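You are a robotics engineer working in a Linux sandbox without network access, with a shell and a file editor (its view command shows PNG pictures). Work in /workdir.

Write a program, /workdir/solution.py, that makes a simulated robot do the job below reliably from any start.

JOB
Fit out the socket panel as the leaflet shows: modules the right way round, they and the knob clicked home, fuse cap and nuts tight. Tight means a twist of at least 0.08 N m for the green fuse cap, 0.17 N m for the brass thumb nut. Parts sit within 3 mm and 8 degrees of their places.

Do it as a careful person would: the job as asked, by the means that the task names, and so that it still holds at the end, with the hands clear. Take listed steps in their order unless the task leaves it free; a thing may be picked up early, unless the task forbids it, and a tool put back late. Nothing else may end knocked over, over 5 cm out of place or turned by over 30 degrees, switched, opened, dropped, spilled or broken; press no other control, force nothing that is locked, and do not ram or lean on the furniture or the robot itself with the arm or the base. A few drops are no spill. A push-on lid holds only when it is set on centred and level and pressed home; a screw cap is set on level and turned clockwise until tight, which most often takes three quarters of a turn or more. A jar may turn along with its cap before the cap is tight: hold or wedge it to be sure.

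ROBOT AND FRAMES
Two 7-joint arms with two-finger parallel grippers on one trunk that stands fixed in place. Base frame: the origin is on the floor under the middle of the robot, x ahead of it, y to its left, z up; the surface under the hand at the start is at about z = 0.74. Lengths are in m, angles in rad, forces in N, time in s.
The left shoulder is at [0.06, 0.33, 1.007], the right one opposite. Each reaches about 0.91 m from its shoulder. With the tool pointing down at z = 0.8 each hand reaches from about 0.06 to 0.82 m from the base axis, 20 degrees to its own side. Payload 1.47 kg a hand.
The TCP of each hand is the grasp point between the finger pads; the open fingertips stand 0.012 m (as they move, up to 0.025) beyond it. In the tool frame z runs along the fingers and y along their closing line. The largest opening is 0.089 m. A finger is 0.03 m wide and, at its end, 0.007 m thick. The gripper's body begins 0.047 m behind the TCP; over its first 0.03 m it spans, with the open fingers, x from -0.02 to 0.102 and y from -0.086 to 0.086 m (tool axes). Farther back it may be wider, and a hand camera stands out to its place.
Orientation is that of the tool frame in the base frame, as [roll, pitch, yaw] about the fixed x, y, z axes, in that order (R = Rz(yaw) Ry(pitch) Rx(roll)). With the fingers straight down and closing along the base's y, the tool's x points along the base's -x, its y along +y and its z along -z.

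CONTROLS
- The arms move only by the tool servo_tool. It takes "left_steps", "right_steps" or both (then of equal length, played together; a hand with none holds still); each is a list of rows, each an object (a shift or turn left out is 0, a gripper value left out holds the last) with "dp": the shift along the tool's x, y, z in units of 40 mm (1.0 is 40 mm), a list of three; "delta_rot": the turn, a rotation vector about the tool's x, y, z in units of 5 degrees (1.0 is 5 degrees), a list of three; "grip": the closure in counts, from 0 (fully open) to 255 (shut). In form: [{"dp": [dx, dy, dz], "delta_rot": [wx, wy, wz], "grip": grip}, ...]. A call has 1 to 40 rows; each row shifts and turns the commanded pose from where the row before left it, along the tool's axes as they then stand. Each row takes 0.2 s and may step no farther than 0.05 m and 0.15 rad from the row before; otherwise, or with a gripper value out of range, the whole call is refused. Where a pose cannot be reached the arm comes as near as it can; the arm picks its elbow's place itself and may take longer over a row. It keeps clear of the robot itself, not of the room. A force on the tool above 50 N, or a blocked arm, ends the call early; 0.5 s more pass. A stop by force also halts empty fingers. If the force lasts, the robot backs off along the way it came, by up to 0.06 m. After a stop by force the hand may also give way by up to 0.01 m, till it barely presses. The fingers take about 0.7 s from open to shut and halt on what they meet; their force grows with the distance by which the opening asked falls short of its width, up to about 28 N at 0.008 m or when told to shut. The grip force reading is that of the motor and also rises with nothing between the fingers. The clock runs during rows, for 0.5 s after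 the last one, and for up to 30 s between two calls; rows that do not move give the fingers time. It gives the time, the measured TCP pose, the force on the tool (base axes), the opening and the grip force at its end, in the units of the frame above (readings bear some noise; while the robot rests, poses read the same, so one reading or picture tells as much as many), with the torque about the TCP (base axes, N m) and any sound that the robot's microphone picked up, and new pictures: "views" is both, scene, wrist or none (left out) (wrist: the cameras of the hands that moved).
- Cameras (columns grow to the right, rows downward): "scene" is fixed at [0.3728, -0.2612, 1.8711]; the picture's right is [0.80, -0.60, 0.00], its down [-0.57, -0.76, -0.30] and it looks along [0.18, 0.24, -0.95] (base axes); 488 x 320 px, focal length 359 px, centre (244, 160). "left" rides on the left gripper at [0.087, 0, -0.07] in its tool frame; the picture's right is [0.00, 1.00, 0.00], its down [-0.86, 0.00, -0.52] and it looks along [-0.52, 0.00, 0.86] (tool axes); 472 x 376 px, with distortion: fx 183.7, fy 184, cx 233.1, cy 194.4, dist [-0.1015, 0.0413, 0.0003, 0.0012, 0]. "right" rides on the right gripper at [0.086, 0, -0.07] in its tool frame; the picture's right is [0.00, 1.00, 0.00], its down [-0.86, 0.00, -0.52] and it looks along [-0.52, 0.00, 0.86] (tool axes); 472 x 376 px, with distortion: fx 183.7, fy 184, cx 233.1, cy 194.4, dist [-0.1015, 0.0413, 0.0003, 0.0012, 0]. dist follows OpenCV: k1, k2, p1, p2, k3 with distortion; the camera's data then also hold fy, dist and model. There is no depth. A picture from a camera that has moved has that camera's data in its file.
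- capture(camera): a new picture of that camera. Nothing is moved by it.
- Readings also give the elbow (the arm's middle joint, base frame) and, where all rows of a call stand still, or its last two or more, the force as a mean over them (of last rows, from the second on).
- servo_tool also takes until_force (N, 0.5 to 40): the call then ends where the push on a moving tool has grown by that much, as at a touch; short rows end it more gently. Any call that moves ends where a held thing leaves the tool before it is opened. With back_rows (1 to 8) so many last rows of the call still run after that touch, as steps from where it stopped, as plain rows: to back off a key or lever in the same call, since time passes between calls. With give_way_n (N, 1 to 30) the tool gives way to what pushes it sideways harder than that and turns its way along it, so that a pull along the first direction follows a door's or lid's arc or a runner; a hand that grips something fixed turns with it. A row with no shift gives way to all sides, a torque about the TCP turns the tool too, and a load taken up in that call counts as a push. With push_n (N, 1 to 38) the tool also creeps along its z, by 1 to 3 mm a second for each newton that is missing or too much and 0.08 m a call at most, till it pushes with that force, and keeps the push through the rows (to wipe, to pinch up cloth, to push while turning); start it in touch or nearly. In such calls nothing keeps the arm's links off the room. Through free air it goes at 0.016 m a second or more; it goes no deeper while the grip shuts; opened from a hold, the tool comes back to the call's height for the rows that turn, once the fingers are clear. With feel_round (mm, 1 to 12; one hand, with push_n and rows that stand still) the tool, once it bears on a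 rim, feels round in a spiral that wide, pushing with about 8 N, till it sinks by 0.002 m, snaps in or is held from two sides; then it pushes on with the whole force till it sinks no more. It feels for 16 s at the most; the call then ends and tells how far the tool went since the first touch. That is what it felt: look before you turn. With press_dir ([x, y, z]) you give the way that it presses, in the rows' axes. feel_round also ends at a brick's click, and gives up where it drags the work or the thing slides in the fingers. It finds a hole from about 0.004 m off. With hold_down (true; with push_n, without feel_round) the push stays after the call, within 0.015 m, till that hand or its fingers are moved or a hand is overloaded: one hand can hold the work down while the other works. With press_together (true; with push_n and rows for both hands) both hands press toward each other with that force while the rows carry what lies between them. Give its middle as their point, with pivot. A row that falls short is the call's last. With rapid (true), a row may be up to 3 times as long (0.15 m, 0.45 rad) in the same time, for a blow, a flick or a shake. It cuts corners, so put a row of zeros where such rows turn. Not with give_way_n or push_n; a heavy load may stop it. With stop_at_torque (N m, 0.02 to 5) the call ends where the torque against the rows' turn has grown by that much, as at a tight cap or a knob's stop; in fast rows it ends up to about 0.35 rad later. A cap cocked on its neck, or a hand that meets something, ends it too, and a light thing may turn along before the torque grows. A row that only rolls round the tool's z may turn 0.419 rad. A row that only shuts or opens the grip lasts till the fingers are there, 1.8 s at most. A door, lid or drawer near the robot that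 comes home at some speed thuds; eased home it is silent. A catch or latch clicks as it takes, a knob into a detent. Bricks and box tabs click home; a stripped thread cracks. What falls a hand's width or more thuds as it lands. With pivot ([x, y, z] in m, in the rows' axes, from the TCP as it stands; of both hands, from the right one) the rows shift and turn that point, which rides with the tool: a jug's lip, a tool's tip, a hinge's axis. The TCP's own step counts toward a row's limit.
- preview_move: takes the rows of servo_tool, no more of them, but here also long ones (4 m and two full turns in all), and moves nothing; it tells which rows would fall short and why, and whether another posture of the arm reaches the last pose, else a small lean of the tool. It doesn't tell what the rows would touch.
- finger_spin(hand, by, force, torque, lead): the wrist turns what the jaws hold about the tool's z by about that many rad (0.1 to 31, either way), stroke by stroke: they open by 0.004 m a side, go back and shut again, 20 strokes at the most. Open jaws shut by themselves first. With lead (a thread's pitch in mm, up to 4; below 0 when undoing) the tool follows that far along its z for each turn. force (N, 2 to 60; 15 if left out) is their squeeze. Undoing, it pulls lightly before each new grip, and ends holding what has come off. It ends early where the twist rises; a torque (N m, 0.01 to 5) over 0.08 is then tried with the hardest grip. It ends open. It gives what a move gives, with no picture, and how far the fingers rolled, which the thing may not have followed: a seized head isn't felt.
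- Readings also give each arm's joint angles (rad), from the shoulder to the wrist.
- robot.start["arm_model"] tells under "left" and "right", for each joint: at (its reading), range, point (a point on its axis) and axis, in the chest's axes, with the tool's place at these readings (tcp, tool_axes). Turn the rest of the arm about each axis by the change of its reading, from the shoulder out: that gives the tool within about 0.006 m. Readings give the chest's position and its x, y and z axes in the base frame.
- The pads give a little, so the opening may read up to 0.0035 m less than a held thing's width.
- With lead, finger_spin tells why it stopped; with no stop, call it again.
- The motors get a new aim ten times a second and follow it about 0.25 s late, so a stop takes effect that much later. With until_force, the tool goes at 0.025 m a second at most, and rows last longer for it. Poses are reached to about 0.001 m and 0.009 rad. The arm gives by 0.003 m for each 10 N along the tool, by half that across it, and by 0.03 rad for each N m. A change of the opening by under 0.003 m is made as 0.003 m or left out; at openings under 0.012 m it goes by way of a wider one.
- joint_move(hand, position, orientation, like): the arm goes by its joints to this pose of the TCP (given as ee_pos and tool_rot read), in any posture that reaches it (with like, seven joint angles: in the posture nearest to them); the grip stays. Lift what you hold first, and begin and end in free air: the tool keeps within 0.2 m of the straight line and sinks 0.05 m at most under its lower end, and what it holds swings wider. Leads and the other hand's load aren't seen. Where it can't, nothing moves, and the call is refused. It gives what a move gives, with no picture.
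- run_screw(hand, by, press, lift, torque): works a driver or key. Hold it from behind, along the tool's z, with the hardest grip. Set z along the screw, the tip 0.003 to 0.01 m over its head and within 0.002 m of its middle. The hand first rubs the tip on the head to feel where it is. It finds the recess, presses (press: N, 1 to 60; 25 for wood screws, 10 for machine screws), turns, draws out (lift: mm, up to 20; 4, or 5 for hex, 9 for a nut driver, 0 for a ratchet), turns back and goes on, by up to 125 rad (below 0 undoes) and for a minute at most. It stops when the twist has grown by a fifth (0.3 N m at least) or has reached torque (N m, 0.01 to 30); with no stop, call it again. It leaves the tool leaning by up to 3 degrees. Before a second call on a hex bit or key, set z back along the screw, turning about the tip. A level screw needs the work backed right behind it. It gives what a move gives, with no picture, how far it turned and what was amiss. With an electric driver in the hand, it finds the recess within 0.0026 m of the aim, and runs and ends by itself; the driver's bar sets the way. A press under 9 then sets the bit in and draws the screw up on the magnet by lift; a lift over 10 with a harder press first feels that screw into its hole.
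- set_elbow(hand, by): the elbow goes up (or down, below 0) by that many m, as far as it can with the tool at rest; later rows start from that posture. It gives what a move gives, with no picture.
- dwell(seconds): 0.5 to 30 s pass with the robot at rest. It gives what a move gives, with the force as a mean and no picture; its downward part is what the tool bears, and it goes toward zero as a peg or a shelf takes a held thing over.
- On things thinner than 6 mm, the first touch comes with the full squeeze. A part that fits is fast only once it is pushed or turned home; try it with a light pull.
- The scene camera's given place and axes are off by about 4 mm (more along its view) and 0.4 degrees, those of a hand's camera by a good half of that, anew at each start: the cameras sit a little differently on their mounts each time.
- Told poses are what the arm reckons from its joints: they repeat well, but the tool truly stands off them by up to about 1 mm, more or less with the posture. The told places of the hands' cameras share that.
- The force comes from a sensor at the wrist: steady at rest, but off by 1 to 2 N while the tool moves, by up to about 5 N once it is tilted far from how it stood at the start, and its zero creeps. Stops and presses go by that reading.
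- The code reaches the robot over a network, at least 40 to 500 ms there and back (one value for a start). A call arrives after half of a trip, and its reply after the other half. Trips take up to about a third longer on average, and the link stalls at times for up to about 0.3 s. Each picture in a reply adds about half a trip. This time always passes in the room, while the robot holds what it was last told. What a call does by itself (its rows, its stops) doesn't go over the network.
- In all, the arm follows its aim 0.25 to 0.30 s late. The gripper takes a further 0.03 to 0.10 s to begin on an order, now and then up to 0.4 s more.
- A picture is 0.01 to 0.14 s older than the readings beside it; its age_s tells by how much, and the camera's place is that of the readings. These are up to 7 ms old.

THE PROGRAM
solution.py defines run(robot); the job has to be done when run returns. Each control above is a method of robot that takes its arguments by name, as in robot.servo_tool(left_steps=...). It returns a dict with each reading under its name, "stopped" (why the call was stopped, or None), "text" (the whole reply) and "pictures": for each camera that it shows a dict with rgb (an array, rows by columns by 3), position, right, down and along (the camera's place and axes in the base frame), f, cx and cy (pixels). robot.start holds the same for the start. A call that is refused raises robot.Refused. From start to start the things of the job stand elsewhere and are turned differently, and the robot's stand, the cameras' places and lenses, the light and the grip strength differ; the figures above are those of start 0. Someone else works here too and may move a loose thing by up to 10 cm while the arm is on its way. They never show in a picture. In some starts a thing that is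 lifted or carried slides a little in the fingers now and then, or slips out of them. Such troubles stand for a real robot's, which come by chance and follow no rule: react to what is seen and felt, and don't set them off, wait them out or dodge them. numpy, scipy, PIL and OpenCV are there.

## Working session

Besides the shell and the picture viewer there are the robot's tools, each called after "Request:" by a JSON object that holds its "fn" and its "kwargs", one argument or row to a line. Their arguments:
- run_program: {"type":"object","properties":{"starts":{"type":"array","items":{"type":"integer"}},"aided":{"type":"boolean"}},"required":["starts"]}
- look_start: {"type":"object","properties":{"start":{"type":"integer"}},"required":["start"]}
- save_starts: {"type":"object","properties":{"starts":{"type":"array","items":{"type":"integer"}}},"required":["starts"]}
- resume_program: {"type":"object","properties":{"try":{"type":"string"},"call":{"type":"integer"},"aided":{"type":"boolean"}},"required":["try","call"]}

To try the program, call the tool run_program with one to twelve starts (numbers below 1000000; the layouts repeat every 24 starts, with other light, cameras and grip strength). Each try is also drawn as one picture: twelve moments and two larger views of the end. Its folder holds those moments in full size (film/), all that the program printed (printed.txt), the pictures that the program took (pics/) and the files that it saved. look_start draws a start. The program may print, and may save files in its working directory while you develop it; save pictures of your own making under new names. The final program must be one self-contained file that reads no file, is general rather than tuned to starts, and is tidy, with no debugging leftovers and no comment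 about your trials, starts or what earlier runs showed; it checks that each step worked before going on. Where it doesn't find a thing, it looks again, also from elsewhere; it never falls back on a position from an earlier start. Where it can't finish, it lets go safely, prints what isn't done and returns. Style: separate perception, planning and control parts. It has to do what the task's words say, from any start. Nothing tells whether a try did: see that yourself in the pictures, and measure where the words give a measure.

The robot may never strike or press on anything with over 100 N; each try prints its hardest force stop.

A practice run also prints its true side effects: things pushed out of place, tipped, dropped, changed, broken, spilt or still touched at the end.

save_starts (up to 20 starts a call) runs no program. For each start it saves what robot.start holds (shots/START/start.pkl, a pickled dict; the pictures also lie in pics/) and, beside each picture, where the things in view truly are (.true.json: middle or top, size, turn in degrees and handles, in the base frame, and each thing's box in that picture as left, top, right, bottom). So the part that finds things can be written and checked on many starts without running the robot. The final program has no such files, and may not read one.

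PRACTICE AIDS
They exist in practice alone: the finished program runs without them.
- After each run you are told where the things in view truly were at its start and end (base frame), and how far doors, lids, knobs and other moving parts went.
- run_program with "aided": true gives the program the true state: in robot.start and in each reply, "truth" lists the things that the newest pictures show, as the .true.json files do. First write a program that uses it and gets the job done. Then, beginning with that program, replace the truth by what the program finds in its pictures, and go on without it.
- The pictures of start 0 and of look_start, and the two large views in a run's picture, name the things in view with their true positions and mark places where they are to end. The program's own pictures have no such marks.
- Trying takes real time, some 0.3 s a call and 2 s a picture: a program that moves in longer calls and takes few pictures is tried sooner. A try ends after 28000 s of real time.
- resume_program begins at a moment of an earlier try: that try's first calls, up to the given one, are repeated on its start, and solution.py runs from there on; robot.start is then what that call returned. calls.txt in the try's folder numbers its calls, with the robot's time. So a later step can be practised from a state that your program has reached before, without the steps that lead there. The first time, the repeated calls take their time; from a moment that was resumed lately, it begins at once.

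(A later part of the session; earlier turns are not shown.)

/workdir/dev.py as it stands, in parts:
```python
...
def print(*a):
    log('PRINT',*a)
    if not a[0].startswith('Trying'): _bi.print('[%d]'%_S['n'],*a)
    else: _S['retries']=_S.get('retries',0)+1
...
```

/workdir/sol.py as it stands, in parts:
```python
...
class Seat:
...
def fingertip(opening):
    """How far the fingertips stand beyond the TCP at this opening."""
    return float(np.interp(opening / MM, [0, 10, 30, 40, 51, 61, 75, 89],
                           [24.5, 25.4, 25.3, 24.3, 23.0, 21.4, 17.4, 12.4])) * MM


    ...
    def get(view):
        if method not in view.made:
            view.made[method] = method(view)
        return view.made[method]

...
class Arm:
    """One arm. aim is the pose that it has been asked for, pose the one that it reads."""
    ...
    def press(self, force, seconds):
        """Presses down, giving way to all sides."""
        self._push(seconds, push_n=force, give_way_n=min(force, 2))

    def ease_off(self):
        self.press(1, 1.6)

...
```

View /workdir/v/k161.png

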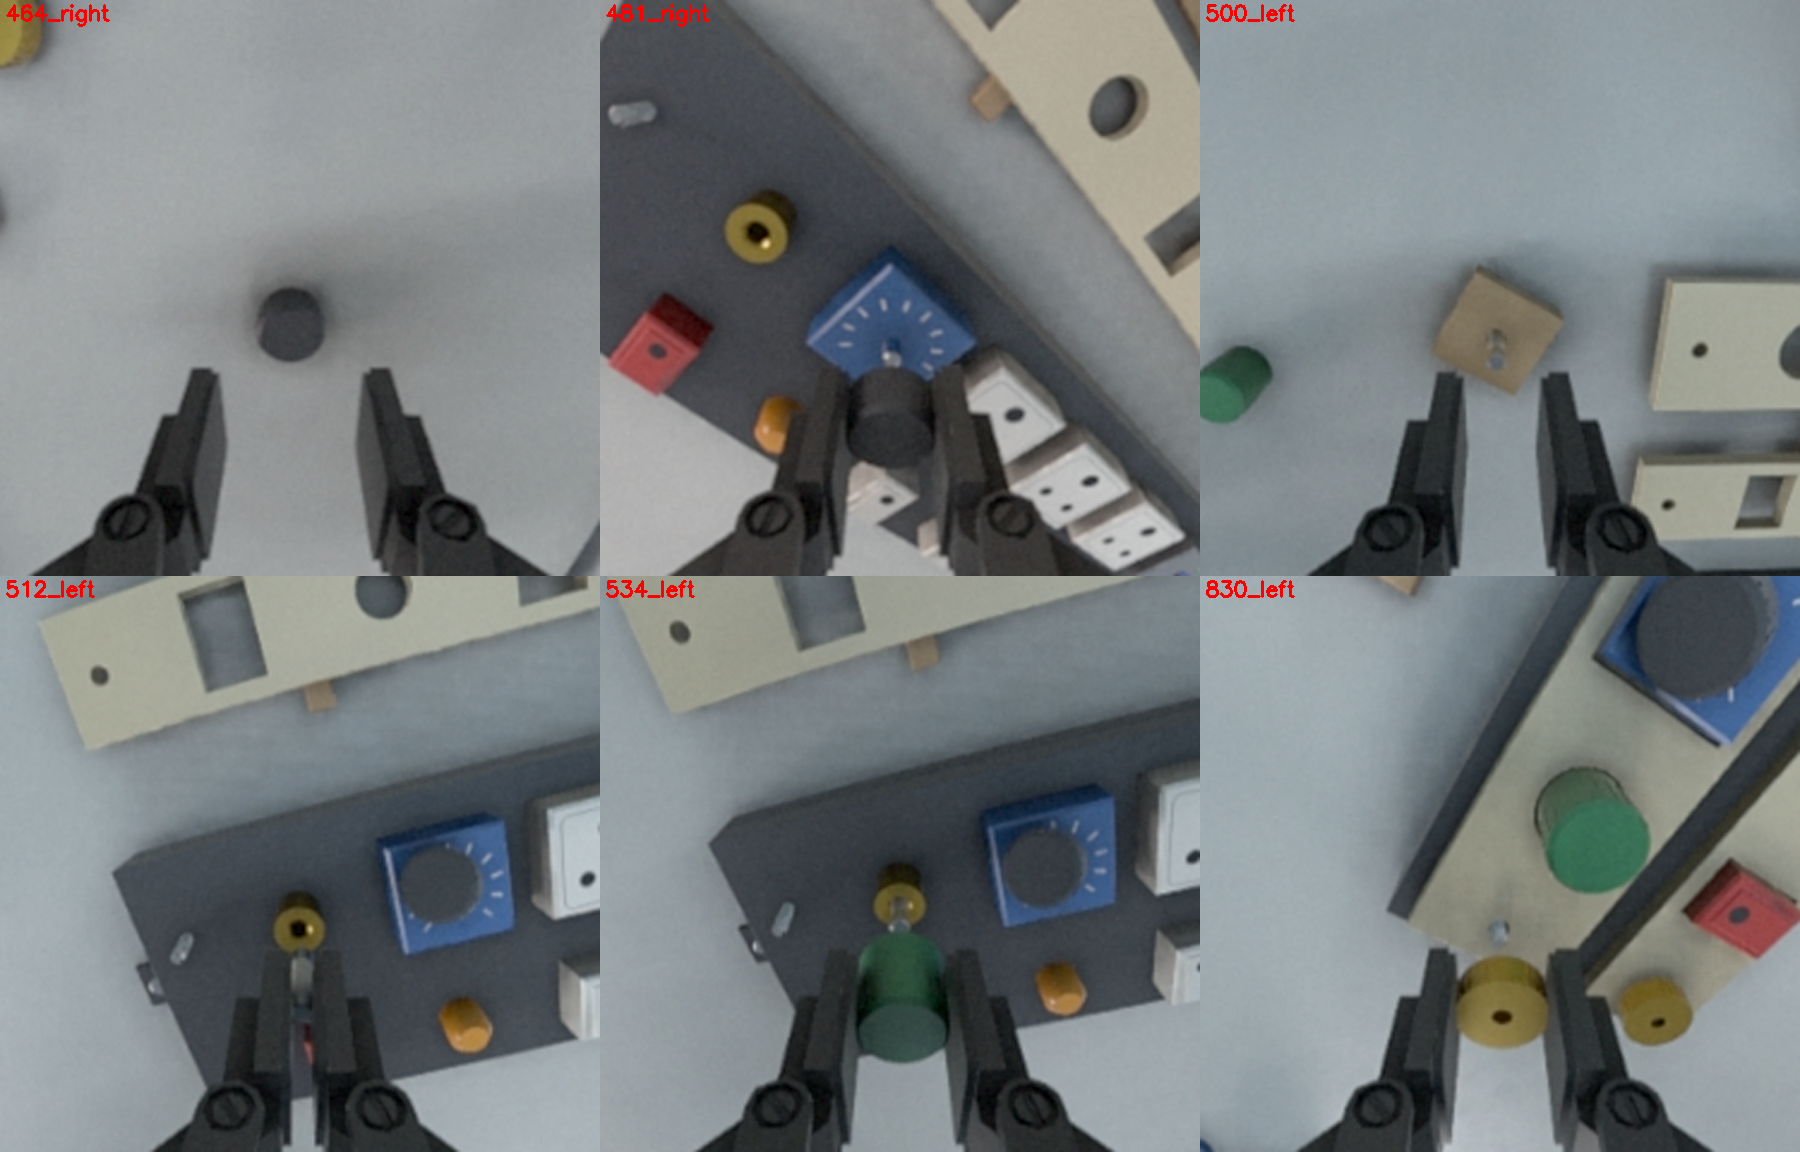

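```bash
cd /workdir && cat src/27_parts.py
```

```text
GOOD_MATCH, FAIR_MATCH = 0.32, 0.22
WARMTH, LIGHTNESS = (1, -1, 0), (0, 0, 1)  # weights of the colour traits


def colour_traits(colours):
    logs = np.log(np.asarray(colours) + 0.03)
    return np.stack([logs[..., 0] - logs[..., 1], logs[..., 2] - logs[..., 1], logs.mean(axis=-1)], axis=-1)


def likeness(kind, colours):
    """How much the colours, from 0 to 1, are those of the kind."""
    own = colour_traits(kind.colour)
    off = colour_traits(colours) - own
    tint = np.linalg.norm(off[..., :2], axis=-1) / (0.06 + 0.25 * np.linalg.norm(own[:2]))
    shade = np.minimum(off[..., 2], 0) / 0.13 if kind.colour == WHITE else off[..., 2] / 0.35
    return np.exp(-0.5 * (tint ** 2 + shade ** 2))


def likeness_at(kind, view, pixels):
    gain = sample(view.local_gain, pixels / 4) if kind.colour == WHITE else 1
    return likeness(kind, gain * view.colours(pixels))


def best_views(points, views, count=3):
    """The views that show the point, or the points, largest."""
    points, sizes = np.atleast_2d(points), {}
    for view in views:
        pixels = view.project(points)
        sizes[view] = (view.inside(pixels, 12) & view.shows(points, pixels)) @ view.pixel_size(points) ** -2
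    return sorted((view for view in views if sizes[view]), key=sizes.get, reverse=True)[:count]


def blend(points, views, measure):
    """The mean of measure(view, pixels) at the points, over the views that show them; close views count most."""
    total, weights = 0.0, 0.02
    for view in views:
        pixels = view.project(points)
        weight = view.is_open(pixels) * (MM / view.pixel_size(points)) ** 2
        total, weights = total + weight * measure(view, pixels), weights + weight
    return total / weights


def sightings(kind, views, grid, floor):
    """The places on the grid, best first, where a patch of the kind's colour and size lies over the floor."""
    points = grid.at_height(floor + 0.7 * kind.size[2])
    shares = blend(points, views, lambda view, pixels: likeness_at(kind, view, pixels))
    patches = ndimage.white_tophat(shares, size=round(0.07 / grid.cell))
    if kind.colour == WHITE:  # white hardly stands out from the bench top, but its dark marks do
        face = grid.at_height(floor + kind.face * MM)
        light = blend(face, views, lambda view, pixels: view.colours(pixels).mean(axis=-1))
        around = ndimage.grey_closing(light, size=round(0.012 / grid.cell))
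        patches += 5 * np.maximum(around - light - 0.2, 0) * (around > 0.8)
    patches = ndimage.gaussian_filter(patches, kind.size[:2].mean() / 4 / grid.cell)
    peaks = (patches == ndimage.maximum_filter(patches, size=round(0.022 / grid.cell))) & (patches > 0.1)
    return points[peaks][np.argsort(-patches[peaks])]


def resting(kind, R, centre, floor):
    """The pose of a part that is turned by R and rests on the floor, with its middle over centre."""
    p = centre - R @ kind.body.centre
    return Pose(R, (p[0], p[1], floor - (kind.shape.corners @ R[2]).min()))


def rests(kind):
    """The turns that give the kind's plain body all its different looks on a level top."""
    steps = np.arange(0, 180, 10) * DEG
    square = abs(kind.size[0] - kind.size[1]) < MM
    standing = [turn(yaw * EZ) for yaw in (steps[:1] if kind.round else steps[:9] if square else steps)]
    if kind is FUSE_STAND:
        return standing
    if kind is TIMER:  # face down, it stands or leans on its shaft
        standing += [R @ turn(np.pi * EX) for R in standing]
        standing += [turn(yaw * EZ) @ turn(tilt * DEG * EX) for yaw in steps for tilt in (-151, 151)]
    return standing + [turn(yaw * EZ) @ turn(np.pi / 2 * EX) for yaw in steps]


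def ways_round(kind):
    """The turns about its middle that leave the kind's plain body much the same."""
    if kind in (FUSE, FUSE_STAND):
        return [np.eye(3)]
    if kind.round:
        return [np.eye(3), turn(np.pi * EX)]
    return [Q for Q in Rotation.create_group("O").as_matrix().round()
            if np.abs(np.abs(Q) @ kind.size - kind.size).max() < 3 * MM]


def colour_match(kind, pose, views):
    """How much, from 0 to 1, the part's upper side has the kind's colour."""
    points = pose(kind.body.centre + (kind.body.points - kind.body.centre) * 0.75)
    points = points[points[:, 2] >= np.percentile(points[:, 2], 70) - 0.1 * MM]
    values = []
    for view in views:
        pixels = view.project(points)
        values.append(likeness_at(kind, view, pixels[view.shows(points, pixels)]))
    values = np.concatenate(values + [[]])
    return float(values.sum() / (len(values) + 1))


def face_evidence(kind, pose, views):
    """Above 0 where the views show the marks on the part's face, below 0 where they show it without them."""
    xy = np.mgrid[-20:21, -20:21].reshape(2, -1).T
    xy = xy[(np.abs(xy) <= kind.size[:2] / MM / 2 - 2.5).all(axis=1)]
    pattern = sum(shade * np.clip(0.5 + (size / 2 - np.linalg.norm(xy - (x, y), axis=1)) / 2.5, 0, 1)
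                  for x, y, size, shade in kind.marks)
    points = pose(np.c_[xy, np.full(len(xy), kind.face)] * MM)
    middle, evidence = points.mean(axis=0), 0.0
    channel = 0 if kind in (RED_SWITCH, TIMER) else 1  # their marks stand out most in the red channel
    shifts = 0.8 * np.mgrid[-1:2, -1:2].reshape(2, -1, 1).transpose(1, 2, 0)
    for view in views:
        facing = unit(view.eye - middle) @ pose.R[:, 2]
        pixels = view.project(points)
        shown = view.shows(points, pixels)
        if facing > 0.3 and shown.mean() > 0.8:
            if kind is TIMER:
                shown &= ~ROUND_THE_SHAFT.hides(pose.inverse()(points), pose.inverse()(view.eye))
            wanted = unit(pattern[shown] - pattern[shown].mean())
            seen = view.colours(pixels[shown] + shifts)[..., channel]
            contrast = np.hypot(seen.std(axis=1), 0.008 + 0.017 * seen.mean()) * np.sqrt(len(wanted))
            agreement = (seen @ wanted / contrast).max()
            evidence += (agreement - 0.35) * min(1.0, facing * (1.3 * MM / view.pixel_size(middle)) ** 2)
    return evidence


def bore_evidence(kind, pose, views):
    """Above 0 where the views show a dark bore in the part's foot or a plain top, below 0 for the reverse."""
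    evidence = 0.0
    for z, outward in ((0, -1), (kind.size[2] / MM, 1)):
        rings = pose([circle(size, z) for size in (0.4 * kind.bore, (kind.bore + kind.size[0] / MM) / 2)])
        middle = rings[0].mean(axis=0)
        for view in views:
            facing, pixels = outward * unit(view.eye - middle) @ pose.R[:, 2], view.project(rings)
            if facing > 0.45 and view.shows(rings[0], pixels[0]).all():
                inner, outer = np.median(view.colours(pixels).mean(axis=2), axis=1)
                plain = min(inner / np.clip(outer, 0.02, 1.2 * np.mean(kind.colour)), 1.0)
                evidence += outward * (plain - 0.62) * min(1.0, facing * (1.3 * MM / view.pixel_size(middle)) ** 2)
    return evidence


def collar_evidence(kind, pose, views):
    """Above 0 where the views show a collar's dark wall at the part's foot or a plain top, below 0 for the reverse.

    The plain body fits an end with a collar too near to the camera, so the wall is also looked for farther off.
    """
    evidence, top = 0.0, kind.size[2] / MM
    arcs = [circle(kind.collar + wider, top - down)[np.arange(-4, 5)] for wider, down in ((-2.5, 0), (0, 1.5), (4, 3))]
    arcs = arcs + np.arange(-6, 1.1, 0.5).reshape(-1, 1, 1, 1) * MM * EX
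    for end, outward in ((pose * Pose(turn(np.pi * EX), top * MM * EZ), -1), (pose, 1)):
        for view in views:
            sight = unit(end.inverse()(view.eye) - top * MM * EZ)
            points = end(arcs.reshape(-1, 3) @ turn(heading(sight) * EZ).T)
            pixels = view.project(points)
            if sight[2] > 0.45 and view.shows(points, pixels).all():
                inner, wall, outer = view.colours(pixels).reshape(arcs.shape)[..., :2].mean(axis=3).swapaxes(0, 1)
                plain = np.median(wall / np.maximum(np.minimum(inner, outer), 0.02), axis=1).min()
                wall_pixels = 3 * MM * np.linalg.norm(sight[:2]) / view.pixel_size(end.p)
                evidence += outward * np.clip(5 * (plain - 0.95), -0.6, 0.2) * np.clip(wall_pixels - 0.7, 0.1, 1)
    return evidence


def outline_misfit(kind, pose, view):
    """By how many pixels one end of a coloured part is blunter or sharper than its shape would show."""
    drawn = view.project(pose(kind.shape.corners))
    spans = [np.arange(low - 3, high + 3, 0.25) for low, high in zip(drawn.min(axis=0), drawn.max(axis=0))]
    pixels = np.dstack(np.meshgrid(*spans))
    seen = pixels[ndimage.binary_opening(likeness_at(kind, view, pixels) > 0.2, iterations=2)]
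    if len(seen) == 0:
        return 0.0
    ways = circle(2000, 0, count=32)[:, :2].T
    gaps = np.fft.rfft((seen @ ways).max(axis=0) - (drawn @ ways).max(axis=0)) / 16
    return float(np.linalg.norm(gaps[3:8:2]))


def settle(kind, pose, views, shape=None):
    shape = shape or kind.shape
    return fit_pose(shape, pose, views, level_spread(2 * MM, 5 * DEG), (2.5, 1.5, 1.2))


def orient(part):
    """Decides from the part's views which way round it is; face down only once all other faces look blank."""
    kind, floor = part.kind, part.corners[:, 2].min()
    views = best_views(part.centre, part.views, 8)
    options = []
    for Q in ways_round(kind):
        pose = settle(kind, resting(kind, part.pose.R @ Q, part.centre, floor), views[:3])
        if kind.marks:
            evidence = -0.25 if pose.R[2, 2] < -0.5 else face_evidence(kind, pose, views) + 0.02 * pose.R[2, 2]
        elif kind.bore:
            evidence = bore_evidence(kind, pose, views)
        elif kind.collar:
            evidence = collar_evidence(kind, pose, views)
        else:
            evidence = -sum(outline_misfit(kind, pose, view) * (0.8 * MM / view.pixel_size(part.centre)) ** 2
                            for view in views[:3]) / 3
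        options.append((evidence, pose))
    options.sort(key=lambda option: -option[0])
    part.pose = options[0][1]
    lead = options[0][0] - options[1][0] if len(options) > 1 else np.inf
    part.sure = lead > 0.2 and (options[0][0] > 0.2 or not kind.marks)


def part_match(kind, pose, views):
    return edge_match(kind.body, pose, views) * np.sqrt(colour_match(kind, pose, views))


def examine(kind, place, views, floor, follow=True):
    """The part of this kind that best explains what the views show at the place, or just beside it."""
    near = best_views(place, views)
    if not near:
        return None
    radius = 1.5 * MM * round(kind.size.max() / (4 * MM))
    tries = [slide_search(kind.body, resting(kind, R, place, floor), near, radius, 1.5 * MM) for R in rests(kind)]
    tries.sort(key=lambda t: -t[0])
    poses = [settle(kind, pose, near, kind.body) for _, pose in tries[:8 if tries[0][0] > 0.2 else 1]]
    matches = [part_match(kind, pose, near) for pose in poses]
    found = [Part(kind, poses[int(np.argmax(matches))], max(matches), views=list(views))]
    if follow and found[0].match > 0.17 and np.linalg.norm((found[0].centre - place)[:2]) > 0.5 * radius:
        found.append(examine(kind, found[0].centre, views, floor, False))
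    return max(filter(None, found), key=lambda part: part.match)


def fit_any_way(shape, starts, views, radius, ways, count):
    """Poses for a shape that may lie tilted: the starts that slide into place best, each fitted freely."""
    tries = sorted((slide_search(shape, start, views, radius, ways=ways) for start in starts), key=lambda t: -t[0])
    spread = np.repeat([4 * MM, 20 * DEG], 3)
    return [fit_pose(shape, pose, views, spread, (5, 4, 3, 3, 2, 2, 1.5)) for _, pose in tries[:count]]


def examine_perched(kind, place, views):
    """The part of this kind that best explains the views, with its middle near the place and turned any way."""
    turns = rests(kind) + list(Rotation.random(40 if kind.round else 160, random_state=0).as_matrix())
    starts = [Pose(R, place - R @ kind.body.centre) for R in turns]
    poses = fit_any_way(kind.body, starts, views, 12 * MM, (EX, EY, EZ), 16)
    matches = [part_match(kind, pose, views) for pose in poses]
    return Part(kind, poses[int(np.argmax(matches))], max(matches), True, perched=True)


def plate_match(kind, pose, views):
    rails = pose([(x * (kind.size[0] / 2 - 3 * MM), y, 4 * MM) for x in (-1, 1) for y in np.linspace(-0.2, 0.2, 40)])
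    colour = np.mean(blend(rails, views, lambda view, pixels: likeness_at(kind, view, pixels)))
    return edge_match(kind.shape, pose, views) * min(1.0, colour / 0.2)


def find_plate(kind, views, floors, others):
    """The plate of this kind, lying on one of the floors or else perched, or None. others are plates that are known."""
    masks = {view: np.float32(likeness(kind, view.colours()) * ~view.covered_by(others, 2)) for view in views}

    def roughs(z):
        rough = find_slab(views, masks, kind.shape, kind.windows, z)
        return [rough * level_pose(0, 0, z - kind.size[2], yaw) for yaw in (0, np.pi)]

    def lies_flat(pose):
        lowest = np.sort(pose(kind.body.corners)[:, 2])[:4]
        return any(np.abs(lowest - floor).max() < 2.5 * MM for floor in floors)

    starts = [rough.shifted((floor - floors[0]) * EZ) for rough in roughs(floors[0] + kind.size[2]) for floor in floors]
    near = best_views(starts[0](kind.skin), views, 5)
    poses = [settle_slab(kind.shape, start, near) for start in starts]
    found = [Part(kind, pose, plate_match(kind, pose, near), True) for pose in poses]
    if max(plate.match for plate in found) < 0.6:
        for z in TABLE_Z + np.arange(14, 65, 12) * MM:
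            starts = [rough * Pose(turn(np.array([pitch, roll, 0]) * DEG)) for rough in roughs(z)
                      for pitch in (-4, 0, 4) for roll in range(-80, 81, 20)]
            near = best_views(starts[0](kind.skin), views, 5)
            found += [Part(kind, pose, plate_match(kind, pose, near) - 0.08, True, perched=True)
                      for pose in fit_any_way(kind.shape, starts, near, 24 * MM, (EX, EY), 5) if not lies_flat(pose)]
    plate = max(found, key=lambda plate: plate.match)
    if plate.pose.R[2, 2] < 0:
        plate.pose = plate.pose.turned(turn(np.pi * plate.pose.R[:, 1]), plate.centre)
    return plate if plate.match > 0.33 else None


def trait_map(views, points, known, weights, limit):
    """A weighted sum of the colour traits at the points, kept within limit, with the known shapes blanked."""
    def measure(view, pixels):
        traits = colour_traits(view.colours()) * ~view.covered_by(known, 2)[..., None]
        return sample(np.clip(traits @ np.float32(weights), -limit, limit), pixels)

    return np.float32(blend(points, views, measure))


def find_standing_fuse(views, grid, known, bare):
    """What looks most like the fuse standing on a bare cell of the grid: a bluish top over a dark foot."""
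    dips = []
    for z, weights, limit, size in ((2 * MM, LIGHTNESS, 1.0, 0.02), (31.5 * MM, WARMTH, 0.15, 0.011)):
        image = trait_map(views, grid.at_height(TABLE_Z + z), known, weights, limit)
        image = ndimage.gaussian_filter(image, 1.5 * MM / grid.cell)
        width = 2 * round(size / grid.cell / 2) + 1
        dips.append(np.minimum(*(ndimage.black_tophat(image, size) for size in ((1, width), (width, 1)))))
    match = bare * np.sqrt(np.minimum(dips[0], 6 * dips[1]) * np.minimum(dips[1], dips[0]))
    at = np.unravel_index(match.argmax(), grid.shape)
    return Part(FUSE, level_pose(*grid.xy[at], TABLE_Z), np.tanh(6 * match[at]), True, list(views))


def find_lying_fuse(views, grid, known, bare):
    """What looks most like the fuse lying on a bare cell of the grid: a light cream middle between bluish ends."""
    def mean(image, weights):
        return cv2.filter2D(image, -1, weights / weights.sum())

    points, found = grid.at_height(TABLE_Z + 4 * MM), []
    tint, light = trait_map(views, points, known, WARMTH, 0.15), trait_map(views, points, known, LIGHTNESS, 2.0)
    reach = round(0.022 / grid.cell)
    offsets = np.dstack(np.mgrid[-reach:reach + 1, -reach:reach + 1]) * grid.cell / MM
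    for yaw in np.arange(0, 180, 3) * DEG:
        along, across = np.moveaxis(offsets @ turn(yaw * EZ)[:2, :2], -1, 0)
        window = (abs(along) < 20) & (abs(across) < 9)
        rod = np.interp(abs(along), (8, 10, 15, 17), (1, -0.7, -0.7, 0)) * np.interp(abs(across), (1.5, 4), (1, 0))
        level, square = mean(tint, window), mean(tint ** 2, window)
        pattern = window * (rod - rod[window].mean()) / rod[window].std() / window.sum()
        match = cv2.filter2D(tint, -1, pattern) / np.sqrt(np.maximum(square - level ** 2, 0) + 0.02 ** 2)
        for way in (-1, 1):
            match -= np.clip(0.12 + 3 * (mean(tint, np.maximum(-rod, 0) * (along * way > 0)) - level), 0, 1)
        flanks = window & (abs(along) < 10) & (abs(across) > 4)
        match -= np.clip(0.2 - 2 * (mean(light, np.maximum(rod, 0)) - mean(light, flanks)), 0, 1)
        at = np.unravel_index((bare * match).argmax(), grid.shape)
        pose = resting(FUSE, turn(yaw * EZ) @ turn(np.pi / 2 * EY), np.r_[grid.xy[at], 0], TABLE_Z)
        found.append(Part(FUSE, pose, bare[at] * match[at] - 0.08, True, list(views)))
    return max(found, key=lambda part: part.match)


def find_again(part, view, known=()):
    """Fits the part anew, near where it was among the known shapes; tells whether the view shows it there."""
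    kind, views = part.kind, [view]
    shape = kind.shape if part.sure else kind.body

    def merit(pose):
        marks = face_evidence(kind, pose, views) if kind.marks and part.sure else 0
        moved = np.linalg.norm(pose(shape.centre) - part.pose(shape.centre))
        return edge_match(shape, pose, views) + 0.3 * marks - 5 * moved + (colour_match(kind, pose, views) > 0.08)

    if kind in PLATES:
        pose = settle_slab(kind.shape, part.pose, views)
        there = edge_match(kind.shape, pose, views) > 0.4
    elif kind is FUSE:
        grid = Grid(0.7 * MM, part.centre[:2] - 0.035, part.centre[:2] + 0.035)
        finder = find_standing_fuse if part.upright else find_lying_fuse
        found = finder(part.views + views, grid, known, np.linalg.norm(grid.xy - part.centre[:2], axis=2) < 0.012)
        pose = max((found.pose, found.pose.turned(turn(np.pi * EZ), found.centre)),
                   key=lambda pose: pose.R[:, 2] @ part.pose.R[:, 2])
        there = found.match > 0.15 and np.linalg.norm(pose.p - part.pose.p) < 7 * MM
    else:
        turns = (0,) if kind.round and part.upright else (-12, -6, 0, 6, 12)
        starts = [slide_search(shape, part.pose.turned(turn(yaw * DEG * EZ), part.centre), views, 20 * MM, 1.2 * MM)[1]
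                  for yaw in turns]
        pose = max((settle(kind, start, views, shape) for start in starts + [part.pose]), key=merit)
        edges = max(edge_match(kind.body, pose, views), edge_match(shape, pose, views))
        there = edges > 0.35 and colour_match(kind, pose, views) > 0.08
        if kind.round and part.upright:
            pose = Pose(part.pose.R, pose.p)
    if there:
        part.pose = pose
        part.views.append(view)
    return there


def find_held(kind, expected, view):
    """The pose of a held part, which may have slid down between the pads; a plate may also have turned there.

    One view does not tell a slide from a shift toward the camera's side, and of the two a slide is likelier.
    """
    if kind is FUSE:  # its metal ends hardly show between the fingers
        return expected
    axes = view.tool.R
    shifts, turns = ((2, 0.4, 0.5), (0.4, 2, 0.4)) if kind in PLATES else ((1.5, 0.3, 0.01), (0.01, 0.01, 0.01))
    spread = np.r_[np.multiply(shifts, MM), np.multiply(turns, DEG)]
    moves = [x * MM * axes[:, 0] for x in range(-3, 2)] + [-slid * MM * EZ for slid in range(2, 13)]
    merits = [edge_match(kind.shape, expected.shifted(move), [view], soft=True) - 5 * np.linalg.norm(move)
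              - 0.035 * (move[2] < -1.9 * MM) for move in moves]
    return fit_pose(kind.shape, expected.shifted(moves[np.argmax(merits)]), [view], spread, axes=axes)


def clutter_heights(views, known, grid):
    """How high things reach that are neither the bench top nor among the known shapes."""
    masks = []
    for view in views:
        traits = colour_traits(cv2.GaussianBlur(view.colours(), (0, 0), 1))
        edges = view.steepness() > 5 * view.noise
        mask = np.uint8((np.linalg.norm(traits[..., :2], axis=2) > 0.13) | (traits[..., 2] < -0.8) | edges)
        mask[view.covered_by(known, 3)] = 0
        masks.append(cv2.morphologyEx(mask, cv2.MORPH_CLOSE, np.ones((13, 13), np.uint8)).astype(np.float32))
    heights, step = np.full(grid.shape, TABLE_Z), 12 * MM
    solid = np.ones(grid.shape, bool)
    for level in range(16):
        points = grid.at_height(TABLE_Z + (level + 0.5) * step)[solid]
        seen, covered = np.zeros(len(points)), np.zeros(len(points))
        for view, mask in zip(views, masks):
            pixels = view.project(points)
            shown = view.is_open(pixels) * (MM / view.pixel_size(points)) ** 2
            seen += shown
            covered += shown * sample(mask, pixels)
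        solid[solid] = (covered >= 0.75 * seen) & ((seen > 0) | (level > 0))
        heights[solid] += step
        if not solid.any():
            break
    return np.where(solid, 1.05, heights)
```

```bash
cd /workdir && cat src/20_view.py; cat runs/043_start161/pics/481_right.json; cat build.sh
```

```text
# ======================================================================================================
# Perception
# ======================================================================================================

HAND_ROW = 328  # below this row a hand camera sees only the gripper's body
RIDGE = 10000


def made_once(method):
    """Makes a property of a view that is worked out when it is first used, and is shared with its copies."""
    def get(view):
        if method not in view.made:
            view.made[method] = method(view)
        return view.made[method]

    return property(get)


def sample(image, pixels):
    """The image's values at the pixels, interpolated; zero outside of it."""
    flat = np.ascontiguousarray(pixels, np.float32).reshape(-1, 2)
    count = len(flat)
    padded = np.zeros((count // 1024 + 1, 1024, 2), np.float32)
    padded.reshape(-1, 2)[:count] = flat
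    values = cv2.remap(image, padded, None, cv2.INTER_LINEAR).reshape(-1, *image.shape[2:])
    return np.float32(values[:count]).reshape(pixels.shape[:-1] + image.shape[2:])


class View:
    """A picture with its camera. The mount is the camera's error of place and axes, in its own frame.

    The picture and the images made from it are kept as scaled 16-bit numbers, which take little memory.
    """

    def __init__(self, picture, mount=None, tool=None, opening=None):
        u, _, vt = np.linalg.svd(np.column_stack([picture[k] for k in ("right", "down", "along")]))
        self.told = Pose(u @ vt, picture["position"])
        self.focal = np.array([picture["f"], picture.get("fy", picture["f"])], float)
        self.middle = np.array([picture["cx"], picture["cy"]], float) - 0.5
        self.dist = np.asarray(picture.get("dist", np.zeros(5)), float)
        self.image = np.asarray(picture["rgb"], np.int16) * 128
        self.fingers = [] if tool is None else [(solid, tool) for solid in finger_solids(opening)]
        self.tool, self.screens = tool, self.fingers
        self.set_mount(np.zeros(6) if mount is None else mount)
        smooth = cv2.GaussianBlur(np.float32(self.image), (0, 0), 0.6)
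        self.slopes = np.int16([np.rint(cv2.Scharr(smooth, -1, 1 - k, k) / 32) for k in (0, 1)])
        self.noise = float(np.percentile(self.steepness(), 40))
        self.made = {}

    def steepness(self):
        return np.sqrt((np.float32(self.slopes) ** 2).sum(axis=0).mean(axis=2))

    def set_mount(self, mount):
        self.pose = self.told * Pose(turn(mount[3:]), mount[:3])
        self.eye = self.pose.p

    def project(self, points):
        local = (np.asarray(points, float) - self.eye) @ self.pose.R
        depth = np.maximum(local[..., 2], 1e-3)
        x, y = np.clip(local[..., 0] / depth, -3, 3), np.clip(local[..., 1] / depth, -3, 3)
        k1, k2, p1, p2, k3 = self.dist
        r2 = x * x + y * y
        radial = 1 + r2 * (k1 + r2 * (k2 + r2 * k3))
        bent = np.stack([x * radial + 2 * p1 * x * y + p2 * (r2 + 2 * x * x),
                         y * radial + 2 * p2 * x * y + p1 * (r2 + 2 * y * y)], axis=-1)
        return self.middle + self.focal * bent

    def outline(self, points):
        return cv2.convexHull(np.rint(self.project(points)).astype(np.int32))

    def covered_by(self, shapes, margin):
        """An image that tells where the shapes show at their poses, or within margin pixels."""
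        covered = np.zeros(self.image.shape[:2], np.uint8)
        for shape, pose in shapes:
            for solid in shape.solids:
                cv2.fillConvexPoly(covered, self.outline(pose(solid.corners)), 1)
        return cv2.dilate(covered, np.ones((2 * margin + 1,) * 2, np.uint8)) > 0

    def pixel_size(self, points):
        return np.linalg.norm(points - self.eye, axis=-1) / self.focal[0]

    def inside(self, pixels, border=3):
        height, width = self.image.shape[:2]
        u, v = pixels[..., 0], pixels[..., 1]
        return (u > border) & (v > border) & (u < width - 1 - border) & (v < height - 1 - border)

    def behind(self, shapes):
        """The same view, knowing that these shapes at their poses hide what lies behind them."""
        view = copy.copy(self)
        view.screens = self.screens + [(solid, pose) for shape, pose in shapes for solid in shape.solids]
        return view

    def shows(self, points, pixels):
        """Which of the points are in the picture and not hidden by the camera's own hand or a known thing."""
        shown = self.inside(pixels)
        if self.tool is not None:
            shown &= pixels[..., 1] < HAND_ROW
        for solid, pose in self.screens:
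            back = pose.inverse()
            shown &= ~solid.hides(back(points), back(self.eye))
        return shown

    @made_once
    def open_area(self):
        """An image that is 255 where the camera's own hand does not cover the picture."""
        area = np.full(self.image.shape[:2], 255, np.uint8)
        if self.tool is not None:
            area[HAND_ROW:] = 0
        for solid, pose in self.fingers:
            cv2.fillConvexPoly(area, self.outline(pose(solid.corners)), 0)
        return cv2.erode(area, np.ones((13, 13), np.uint8))

    def is_open(self, pixels):
        return sample(self.open_area, pixels) > 252

    @made_once
    def bench_colour(self):
        pixels = self.project(Grid(15 * MM, (0.3, -0.45), (0.85, 0.5)).at_height(TABLE_Z))
        values = sample(self.image, pixels)[self.is_open(pixels)]
        if len(values) < 20:
            values = np.float32(self.image[::8, ::8]).reshape(-1, 3)
        low, high = np.percentile(values.mean(axis=1), [55, 90])
        return np.maximum(np.median(values[(values.mean(axis=1) >= low) & (values.mean(axis=1) <= high)], axis=0), 1)

    @made_once
    def local_gain(self):
        """An image, a quarter the size, of the gains that take soft shadows and tinted light off the bench top."""
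        colours = cv2.blur(self.colours(), (3, 3))[::4, ::4]
        light = colours.mean(axis=2)
        bare = (np.ptp(colours, axis=2) < 0.19 * light) & (light > 0.6) & (light < 1.12)
        bare = np.dstack([bare & (self.open_area[::4, ::4] > 0)] * 3)
        share, shade = (cv2.GaussianBlur(np.float32(a), (0, 0), 5) for a in (bare, bare * colours))
        return (share + 0.1) / (shade + 0.095)

    def colours(self, pixels=None):
        """The picture, or these pixels of it, in units of the bench top's colour."""
        return (self.image if pixels is None else sample(self.image, pixels)) / self.bench_colour

    @made_once
    def ridges(self):
        """The picture's structure tensor, sharp and softened, scaled to about RIDGE on every clear edge's crest."""
        u, v = np.float32(self.slopes)
        tensor = np.dstack([(u * u).mean(axis=2), (u * v).mean(axis=2), (v * v).mean(axis=2)])
        peak = cv2.dilate(tensor[..., 0] + tensor[..., 2], np.ones((3, 3), np.uint8))
        tensor *= RIDGE / (peak + (2.2 * self.noise) ** 2 + 1)[..., None]
        return np.int16(tensor), np.int16(cv2.GaussianBlur(tensor, (0, 0), 0.8))

    def edge_strength(self, pixels, normals, soft=False):
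        tensor = sample(self.ridges[soft], pixels) / RIDGE
        a, b = normals[..., 0], normals[..., 1]
        return tensor[..., 0] * a * a + 2 * tensor[..., 1] * a * b + tensor[..., 2] * b * b

    def nearest_edges(self, pixels, normals, shade, reach):
        """For each pixel, how far along its normal the best fitting edge lies, and how clear that is."""
        steps = np.arange(-np.ceil(2 * reach) - 1, np.ceil(2 * reach) + 2) / 2
        line = pixels[:, None] + steps[:, None] * normals[:, None]
        slope = sum(sample(self.slopes[k], line) * normals[:, None, k, None] for k in (0, 1))
        size = np.sqrt((slope ** 2).mean(axis=2))
        size[slope.mean(axis=2) * shade[:, None] < 0] = 0
        before, here, after = size[:, :-2], size[:, 1:-1], size[:, 2:]
        clear = here ** 2 / (here ** 2 + (3 * self.noise) ** 2) * ((here >= before) & (here > after))
        merit = clear * (here / (here.max(axis=1, keepdims=True) + 1e-6)) ** 0.3
        merit *= np.exp(-0.5 * (steps[1:-1] / reach) ** 2)
        pick = np.arange(len(pixels)), merit.argmax(axis=1)
        curve = np.minimum(before[pick] - 2 * here[pick] + after[pick], -1e-6)
        offset = steps[1:-1][pick[1]] + np.clip(0.25 * (before[pick] - after[pick]) / curve, -0.25, 0.25)
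        return offset, clear[pick]


def edges_in_view(shape, pose, view):
    """The shape's edge points that the view shows: their places, pixels, normals in the picture and shades."""
    index = shape.seen_from(pose.inverse()(view.eye))
    points = pose(shape.points[index])
    pixels = view.project(points)
    shown = view.shows(points, pixels)
    index, points, pixels = index[shown], points[shown], pixels[shown]
    along = unit(view.project(points + 0.2 * MM * shape.along[index] @ pose.R.T) - pixels)
    return points, pixels, np.stack([along[:, 1], -along[:, 0]], axis=1), shape.shade[index]


def slide_search(shape, pose, views, radius, step=2 * MM, ways=(EX, EY)):
    """Slides the pose along the ways, by up to radius; gives the best match of edges and the pose where it is."""
    shifts = np.mgrid[(slice(-radius, radius + 1e-6, step),) * len(ways)].reshape(len(ways), -1).T
    shifts = shifts[np.linalg.norm(shifts, axis=1) <= radius * 1.1]
    total, count = np.zeros(len(shifts)), 3
    for view in views:
        points, pixels, normals, _ = edges_in_view(shape, pose, view)
        if len(points):
            rate = np.stack([view.project(points + MM * way) - pixels for way in ways]) / MM
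            total += view.edge_strength(pixels + np.tensordot(shifts, rate, 1), normals, soft=True).sum(axis=1)
            count += len(points)
    return total.max() / count, pose.shifted(shifts[total.argmax()] @ np.array(ways))


def fit_pose(shape, pose, views, spread, reaches=(3, 2, 1.5, 1.2), axes=np.eye(3)):
    """Moves the pose until the shape's edges lie on those of the views.

    spread is how far the pose may be off, in three shifts and three turns along the given axes.
    """
    moved = np.zeros(6)
    for reach in reaches:
        centre = pose(shape.centre)
        matrix, vector = np.diag(1 / np.square(spread)), -moved / np.square(spread)
        for view in views:
            points, pixels, normals, shade = edges_in_view(shape, pose, view)
            if len(points) == 0:
                continue
            offset, clear = view.nearest_edges(pixels, normals, shade, reach)
            rate = np.stack([((view.project(points + 0.1 * MM * axis) - pixels) * normals).sum(axis=1)
                             for axis in axes.T], axis=1) / (0.1 * MM)
            rate = np.hstack([rate, np.cross((points - centre) @ axes, rate)])
            weight = clear / (1 + (offset / (0.5 * reach)) ** 2) ** 2
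            matrix = matrix + rate.T @ (rate * weight[:, None])
            vector = vector + rate.T @ (weight * offset)
        step = np.linalg.solve(matrix, vector)
        moved += step
        pose = pose.turned(turn(axes @ step[3:]), centre).shifted(axes @ step[:3])
    return pose


def edge_match(shape, pose, views, soft=False):
    """The share, from 0 to 1, of the shape's edges that the views bear out."""
    strengths = [view.edge_strength(*edges_in_view(shape, pose, view)[1:3], soft) for view in views]
    strengths = np.concatenate(strengths + [[]])
    return float(strengths.sum() / (len(strengths) + 3))
{"position": [0.6554, 0.167, 0.9099], "right": [0.7084, -0.7058, -0.0013], "down": [-0.6023, -0.6055, 0.5201], "along": [-0.3679, -0.3676, -0.8541], "f": 183.7, "cx": 233.1, "cy": 194.4, "fy": 184.0, "dist": [-0.1015, 0.0413, 0.0003, 0.0012, 0], "model": "radial", "age_s": 0.053}#!/bin/sh
cd /workdir; cat src/*.py > sol.py; cp sol.py solution.py
[ "$1" = dev ] && cat dev.py >> solution.py
exit 0
```

```bash
cd /workdir && cp sol.py solution.py && cat >> solution.py <<'E'

def run(robot):
    np.set_printoptions(precision=1,suppress=True,linewidth=200)
    def show(tag,o):
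        print(tag,np.array(o['right_ee_pos'])*1000,np.degrees(o['right_tool_rot']),'F',o['right_ft_force'],'w',o['right_gripper_width'],o.get('heard'),o['stopped'])
    def truth():
        o=robot.capture(camera='right')
        for t in o['truth']:
            if 'timer' in str(t.get('name')): print('   ',t['name'],np.array(t['centre'])*1000,t['tilt'],t['foot_top_z'])
    show('start',robot.start);truth()
    arm=Arm(robot,'right')
    old=arm._read
    def rd(o): old(o);show('call',o)
    arm._read=rd
    for f in (20,38,38):
        arm.press(f,2.6);truth()
    arm.ease_off();truth()
E
```

```text
(no output)
```

Request:
{"fn": "resume_program", "kwargs": {
  "try": "043_start161",
  "call": 438,
  "aided": true
}}

```text
start 161: the program crashed; ended at 718 s after 1 calls; force stops 0; side effects: panel knob is still touched; picture: runs/044_start161/film.png
truly, at the start (base frame, m): white cartridge fuse middle [0.782, 0.292, 0.76], turned 60.0 degrees; narrow cover plate middle [0.7, 0.02, 0.756], turned -90.0 degrees; wide cover plate middle [0.78, 0.02, 0.756], turned -90.0 degrees; white socket module middle [0.499, -0.269, 0.756], turned -75.0 degrees; white socket module middle [0.441, -0.334, 0.756], turned -86.0 degrees; white socket module middle [0.606, -0.31, 0.756], turned -86.0 degrees; grey charger module middle [0.557, -0.412, 0.756], turned 159.0 degrees; blue timer module middle [0.682, -0.311, 0.761], turned -69.0 degrees; white switch module middle [0.441, 0.205, 0.757], turned -121.0 degrees; white switch module middle [0.365, 0.38, 0.751], turned 60.0 degrees; white switch module middle [0.472, 0.324, 0.757], turned -107.0 degrees; white switch module middle [0.584, 0.314, 0.757], turned -67.0 degrees; red switch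 module middle [0.666, 0.303, 0.751], turned 66.0 degrees; amber pilot light middle [0.82, 0.403, 0.749], turned -169.0 degrees; black timer knob middle [0.704, -0.403, 0.748], turned -8.0 degrees; green fuse cap middle [0.76, 0.408, 0.754], turned 83.0 degrees
truly, at the end (base frame, m): narrow cover plate middle [0.7, 0.02, 0.756], turned -90.0 degrees; wide cover plate middle [0.78, 0.02, 0.756], turned -90.0 degrees; white socket module middle [0.596, 0.049, 0.77], turned -90.0 degrees; white socket module middle [0.596, -0.008, 0.77], turned -90.0 degrees; white socket module middle [0.596, -0.065, 0.77], turned -89.0 degrees; grey charger module middle [0.596, -0.122, 0.77], turned -89.0 degrees; blue timer module middle [0.596, 0.106, 0.775], turned -90.0 degrees; white switch module middle [0.529, -0.122, 0.772], turned -90.0 degrees; white switch module middle [0.529, 0.049, 0.772], turned -90.0 degrees; white switch module middle [0.529, -0.065, 0.771], turned -90.0 degrees; white switch module middle [0.529, -0.008, 0.771], turned -90.0 degrees; red switch module middle [0.529, 0.163, 0.772], turned -90.0 degrees; amber pilot light middle [0.529, 0.106, 0.771], turned 77.0 degrees; black timer knob middle [0.599, 0.11, 0.804], turned 30.0 degrees; green fuse cap middle [0.76, 0.408, 0.754], turned 83.0 degrees; brass thumb nut middle [0.746, -0.233, 0.746], turned 87.0 degrees
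start [596.  107.1 817.7] [-179.9    0.2   45.1] F [0.0, 0.3, 0.7] w 0.0236 None stopped in row 9 (right hand): the force on the tool changed by as much as was asked; the commanded pose now lies on the row's line, as far along as the tool got
    blue timer module [596. 106. 775.] 0 [0.754, 0.796]
    black timer knob [599. 110. 804.] 2 [0.796, 0.812]
Traceback (most recent call last):
  File "solution.py", line 2392, in run
    arm=Arm(robot,'right')
  File "solution.py", line 1765, in __init__
    self.start_view = self._view(robot.start)
                      ~~~~~~~~~~^^^^^^^^^^^^^
  File "solution.py", line 1779, in _view
    view = View(reply["pictures"][self.side], self.mount, self.pose, self.opening)
                ~~~~~~~~~~~~~~~~~^^^^^^^^^^^
KeyError: 'right'
```

```bash
cd /workdir && cp sol.py solution.py && cat >> solution.py <<'E'

def run(robot):
    np.set_printoptions(precision=1,suppress=True,linewidth=200)
    o=robot.start
    print(np.array(o['right_ee_pos'])*1000,np.degrees(o['right_tool_rot']),'F',o['right_ft_force'],'w',o['right_gripper_width'],o['right_grip_force'],o.get('heard'),o['stopped'],fingertip(.024),fingertip(0))
    o=robot.capture(camera='right')
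    for t in o['truth']:
        if 'timer' in str(t.get('name')): print('   ',t['name'],np.array(t['centre'])*1000,t['tilt'],t['foot_top_z'])
E
cat src/17_hand.py; grep -n "def plan_touch" -A22 src/30_plan.py; grep -n "def plan_look" -A28 src/30_plan.py
```

```text
FULL_OPENING = 0.0887


def fingertip(opening):
    """How far the fingertips stand beyond the TCP at this opening."""
    return float(np.interp(opening / MM, [0, 10, 30, 40, 51, 61, 75, 89],
                           [24.5, 25.4, 25.3, 24.3, 23.0, 21.4, 17.4, 12.4])) * MM


def made_once_per(step):
    """Makes a function of the opening that is worked out once for each whole step of it."""
    def decorate(function):
        known = cache(function)
        return lambda opening: known(round(opening / step) * step)

    return decorate


@made_once_per(0.5 * MM)
def finger_solids(opening):
    """The fingers, with the ribs on their backs, and then their two links, in the tool's frame."""
    gap, tip = opening / 2 / MM, fingertip(opening) / MM
    fingers = [block(width, thick, tip - back, tip - front, 0, side * (gap + thick / 2)) for side in (-1, 1)
               for width, thick, back, front in ((30, 7, 18, 0), (12, 14, 18, 9), (30, 14, 42, 18))]
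    links = [[rectangle(32, 20, tip - 42, 0, side * (gap + 10)), rectangle(40, 50, -47, 0, side * 40)]
             for side in (-1, 1)]
    return fingers + [Solid(np.vstack(link)) for link in links]


@made_once_per(MM)
def finger_points(opening):
    solids = finger_solids(opening)
    fingers = Shape(solids[:-2], spacing=5 * MM)
    return np.vstack([fingers.points] + [solid.corners for solid in solids])


HAND_BODY = surface_points([block(44, 172, -77, -47), block(48, 56, -100, -47, 82), block(80, 130, -150, -77),
                            cylinder(100, -300, -150)], 22 * MM)
290:def plan_touch(point, room):
291-    """An arm and a pose in which its shut fingertips stand on the point."""
292-    poses = [Pose(hand_turn(yaw, 0), point + fingertip(0) * EZ) for yaw in np.arange(24) * 15 * DEG]
293-    return min(((side, pose) for side in SIDES for pose in poses),
294-               key=lambda option: room.effort(*option) + room.crowding(option[1].shifted(5 * MM * EZ), 0))
295-
296-
297-@dataclass(eq=False)
298-class Grasp:
299-    """A way to take a part; hold is the tool's pose in the part's frame."""
300-    side: str
301-    hold: Pose
302-    width: float
303-    opening: float
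304-    cost: float
305-    askew: bool = False
306-
307-
308-@dataclass(eq=False)
309-class Move:
310-    """A grasp and the pose that the part is to be brought to: in its seat, on the bench, or None for anywhere."""
311-    grasp: Grasp
312-    end: Pose
267:def plan_look(point, direction, distance, camera, room, heights):
268-    """An arm and a pose from which its camera sees the point over the heights, about from the direction."""
269-    options = []
270-    for yaw in np.arange(24) * 15 * DEG:
271-        for lean in np.array([-15, 0, 15, 30, 45, 60]) * DEG:
272-            R = hand_turn(yaw, lean)
273-            for aim in (-0.35, 0, 0.2):
274-                sight = R @ camera.R @ unit((0, aim, 1))
275-                hidden = room.depth(heights, point - 5 * MM * EZ - np.outer(np.arange(0.01, 0.09, 0.004), sight))
276-                miss = 3 * angle_between(-sight, direction) ** 2 + 0.2 * abs(aim) + np.clip(hidden / 0.01, 0, 1.5)
277-                for farther in (1, 1.25, 1.6) if miss < 4 else ():
278-                    pose = Pose(R, point - sight * distance * farther - R @ camera.p)
279-                    options += [(miss + farther + strain(side, pose), side, pose) for side in SIDES]
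280-    best = np.inf, None, None
281-    for cost, side, pose in sorted(options, key=lambda option: option[0]):
282-        if cost >= best[0]:
283-            break
284-        cost += 100 * max(room.headroom(pose, FULL_OPENING), 0)
285-        if cost < best[0]:
286-            best = cost, side, pose
287-    return best[1:]
288-
289-
290-def plan_touch(point, room):
291-    """An arm and a pose in which its shut fingertips stand on the point."""
292-    poses = [Pose(hand_turn(yaw, 0), point + fingertip(0) * EZ) for yaw in np.arange(24) * 15 * DEG]
293-    return min(((side, pose) for side in SIDES for pose in poses),
294-               key=lambda option: room.effort(*option) + room.crowding(option[1].shifted(5 * MM * EZ), 0))
295-
```

Request:
{"fn": "resume_program", "kwargs": {
  "try": "043_start161",
  "call": 436,
  "aided": true
}}

```text
start 161: the program ran to its end; ended at 714 s after 1 calls; force stops 0; side effects: panel knob is still touched; picture: runs/045_start161/film.png
truly, at the start (base frame, m): white cartridge fuse middle [0.782, 0.292, 0.76], turned 60.0 degrees; narrow cover plate middle [0.7, 0.02, 0.756], turned -90.0 degrees; wide cover plate middle [0.78, 0.02, 0.756], turned -90.0 degrees; white socket module middle [0.499, -0.269, 0.756], turned -75.0 degrees; white socket module middle [0.441, -0.334, 0.756], turned -86.0 degrees; white socket module middle [0.606, -0.31, 0.756], turned -86.0 degrees; grey charger module middle [0.557, -0.412, 0.756], turned 159.0 degrees; blue timer module middle [0.682, -0.311, 0.761], turned -69.0 degrees; white switch module middle [0.441, 0.205, 0.757], turned -121.0 degrees; white switch module middle [0.365, 0.38, 0.751], turned 60.0 degrees; white switch module middle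 [0.472, 0.324, 0.757], turned -107.0 degrees; white switch module middle [0.584, 0.314, 0.757], turned -67.0 degrees; red switch module middle [0.666, 0.303, 0.751], turned 66.0 degrees; amber pilot light middle [0.82, 0.403, 0.749], turned -169.0 degrees; black timer knob middle [0.704, -0.403, 0.748], turned -8.0 degrees; green fuse cap middle [0.76, 0.408, 0.754], turned 83.0 degrees
truly, at the end (base frame, m): narrow cover plate middle [0.7, 0.02, 0.756], turned -90.0 degrees; wide cover plate middle [0.78, 0.02, 0.756], turned -90.0 degrees; white socket module middle [0.596, 0.049, 0.77], turned -90.0 degrees; white socket module middle [0.596, -0.008, 0.77], turned -90.0 degrees; white socket module middle [0.596, -0.065, 0.77], turned -89.0 degrees; grey charger module middle [0.596, -0.122, 0.77], turned -89.0 degrees; blue timer module middle [0.596, 0.106, 0.775], turned -90.0 degrees; white switch module middle [0.529, -0.122, 0.772], turned -90.0 degrees; white switch module middle [0.529, 0.049, 0.772], turned -90.0 degrees; white switch module middle [0.529, -0.065, 0.771], turned -90.0 degrees; white switch module middle [0.529, -0.008, 0.771], turned -90.0 degrees; red switch module middle [0.529, 0.163, 0.772], turned -90.0 degrees; amber pilot light middle [0.529, 0.106, 0.771], turned 77.0 degrees; black timer knob middle [0.598, 0.108, 0.827], turned 30.0 degrees; green fuse cap middle [0.76, 0.408, 0.754], turned 83.0 degrees; brass thumb nut middle [0.746, -0.233, 0.746], turned 87.0 degrees
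[595.2 105.3 840.3] [-179.9    0.2   45.1] F [0.0, 0.3, -0.1] w 0.0236 28.2 None None 0.02533 0.0245
    blue timer module [596. 106. 775.] 0 [0.754, 0.796]
    black timer knob [598. 108. 827.] 2 [0.819, 0.835]
```

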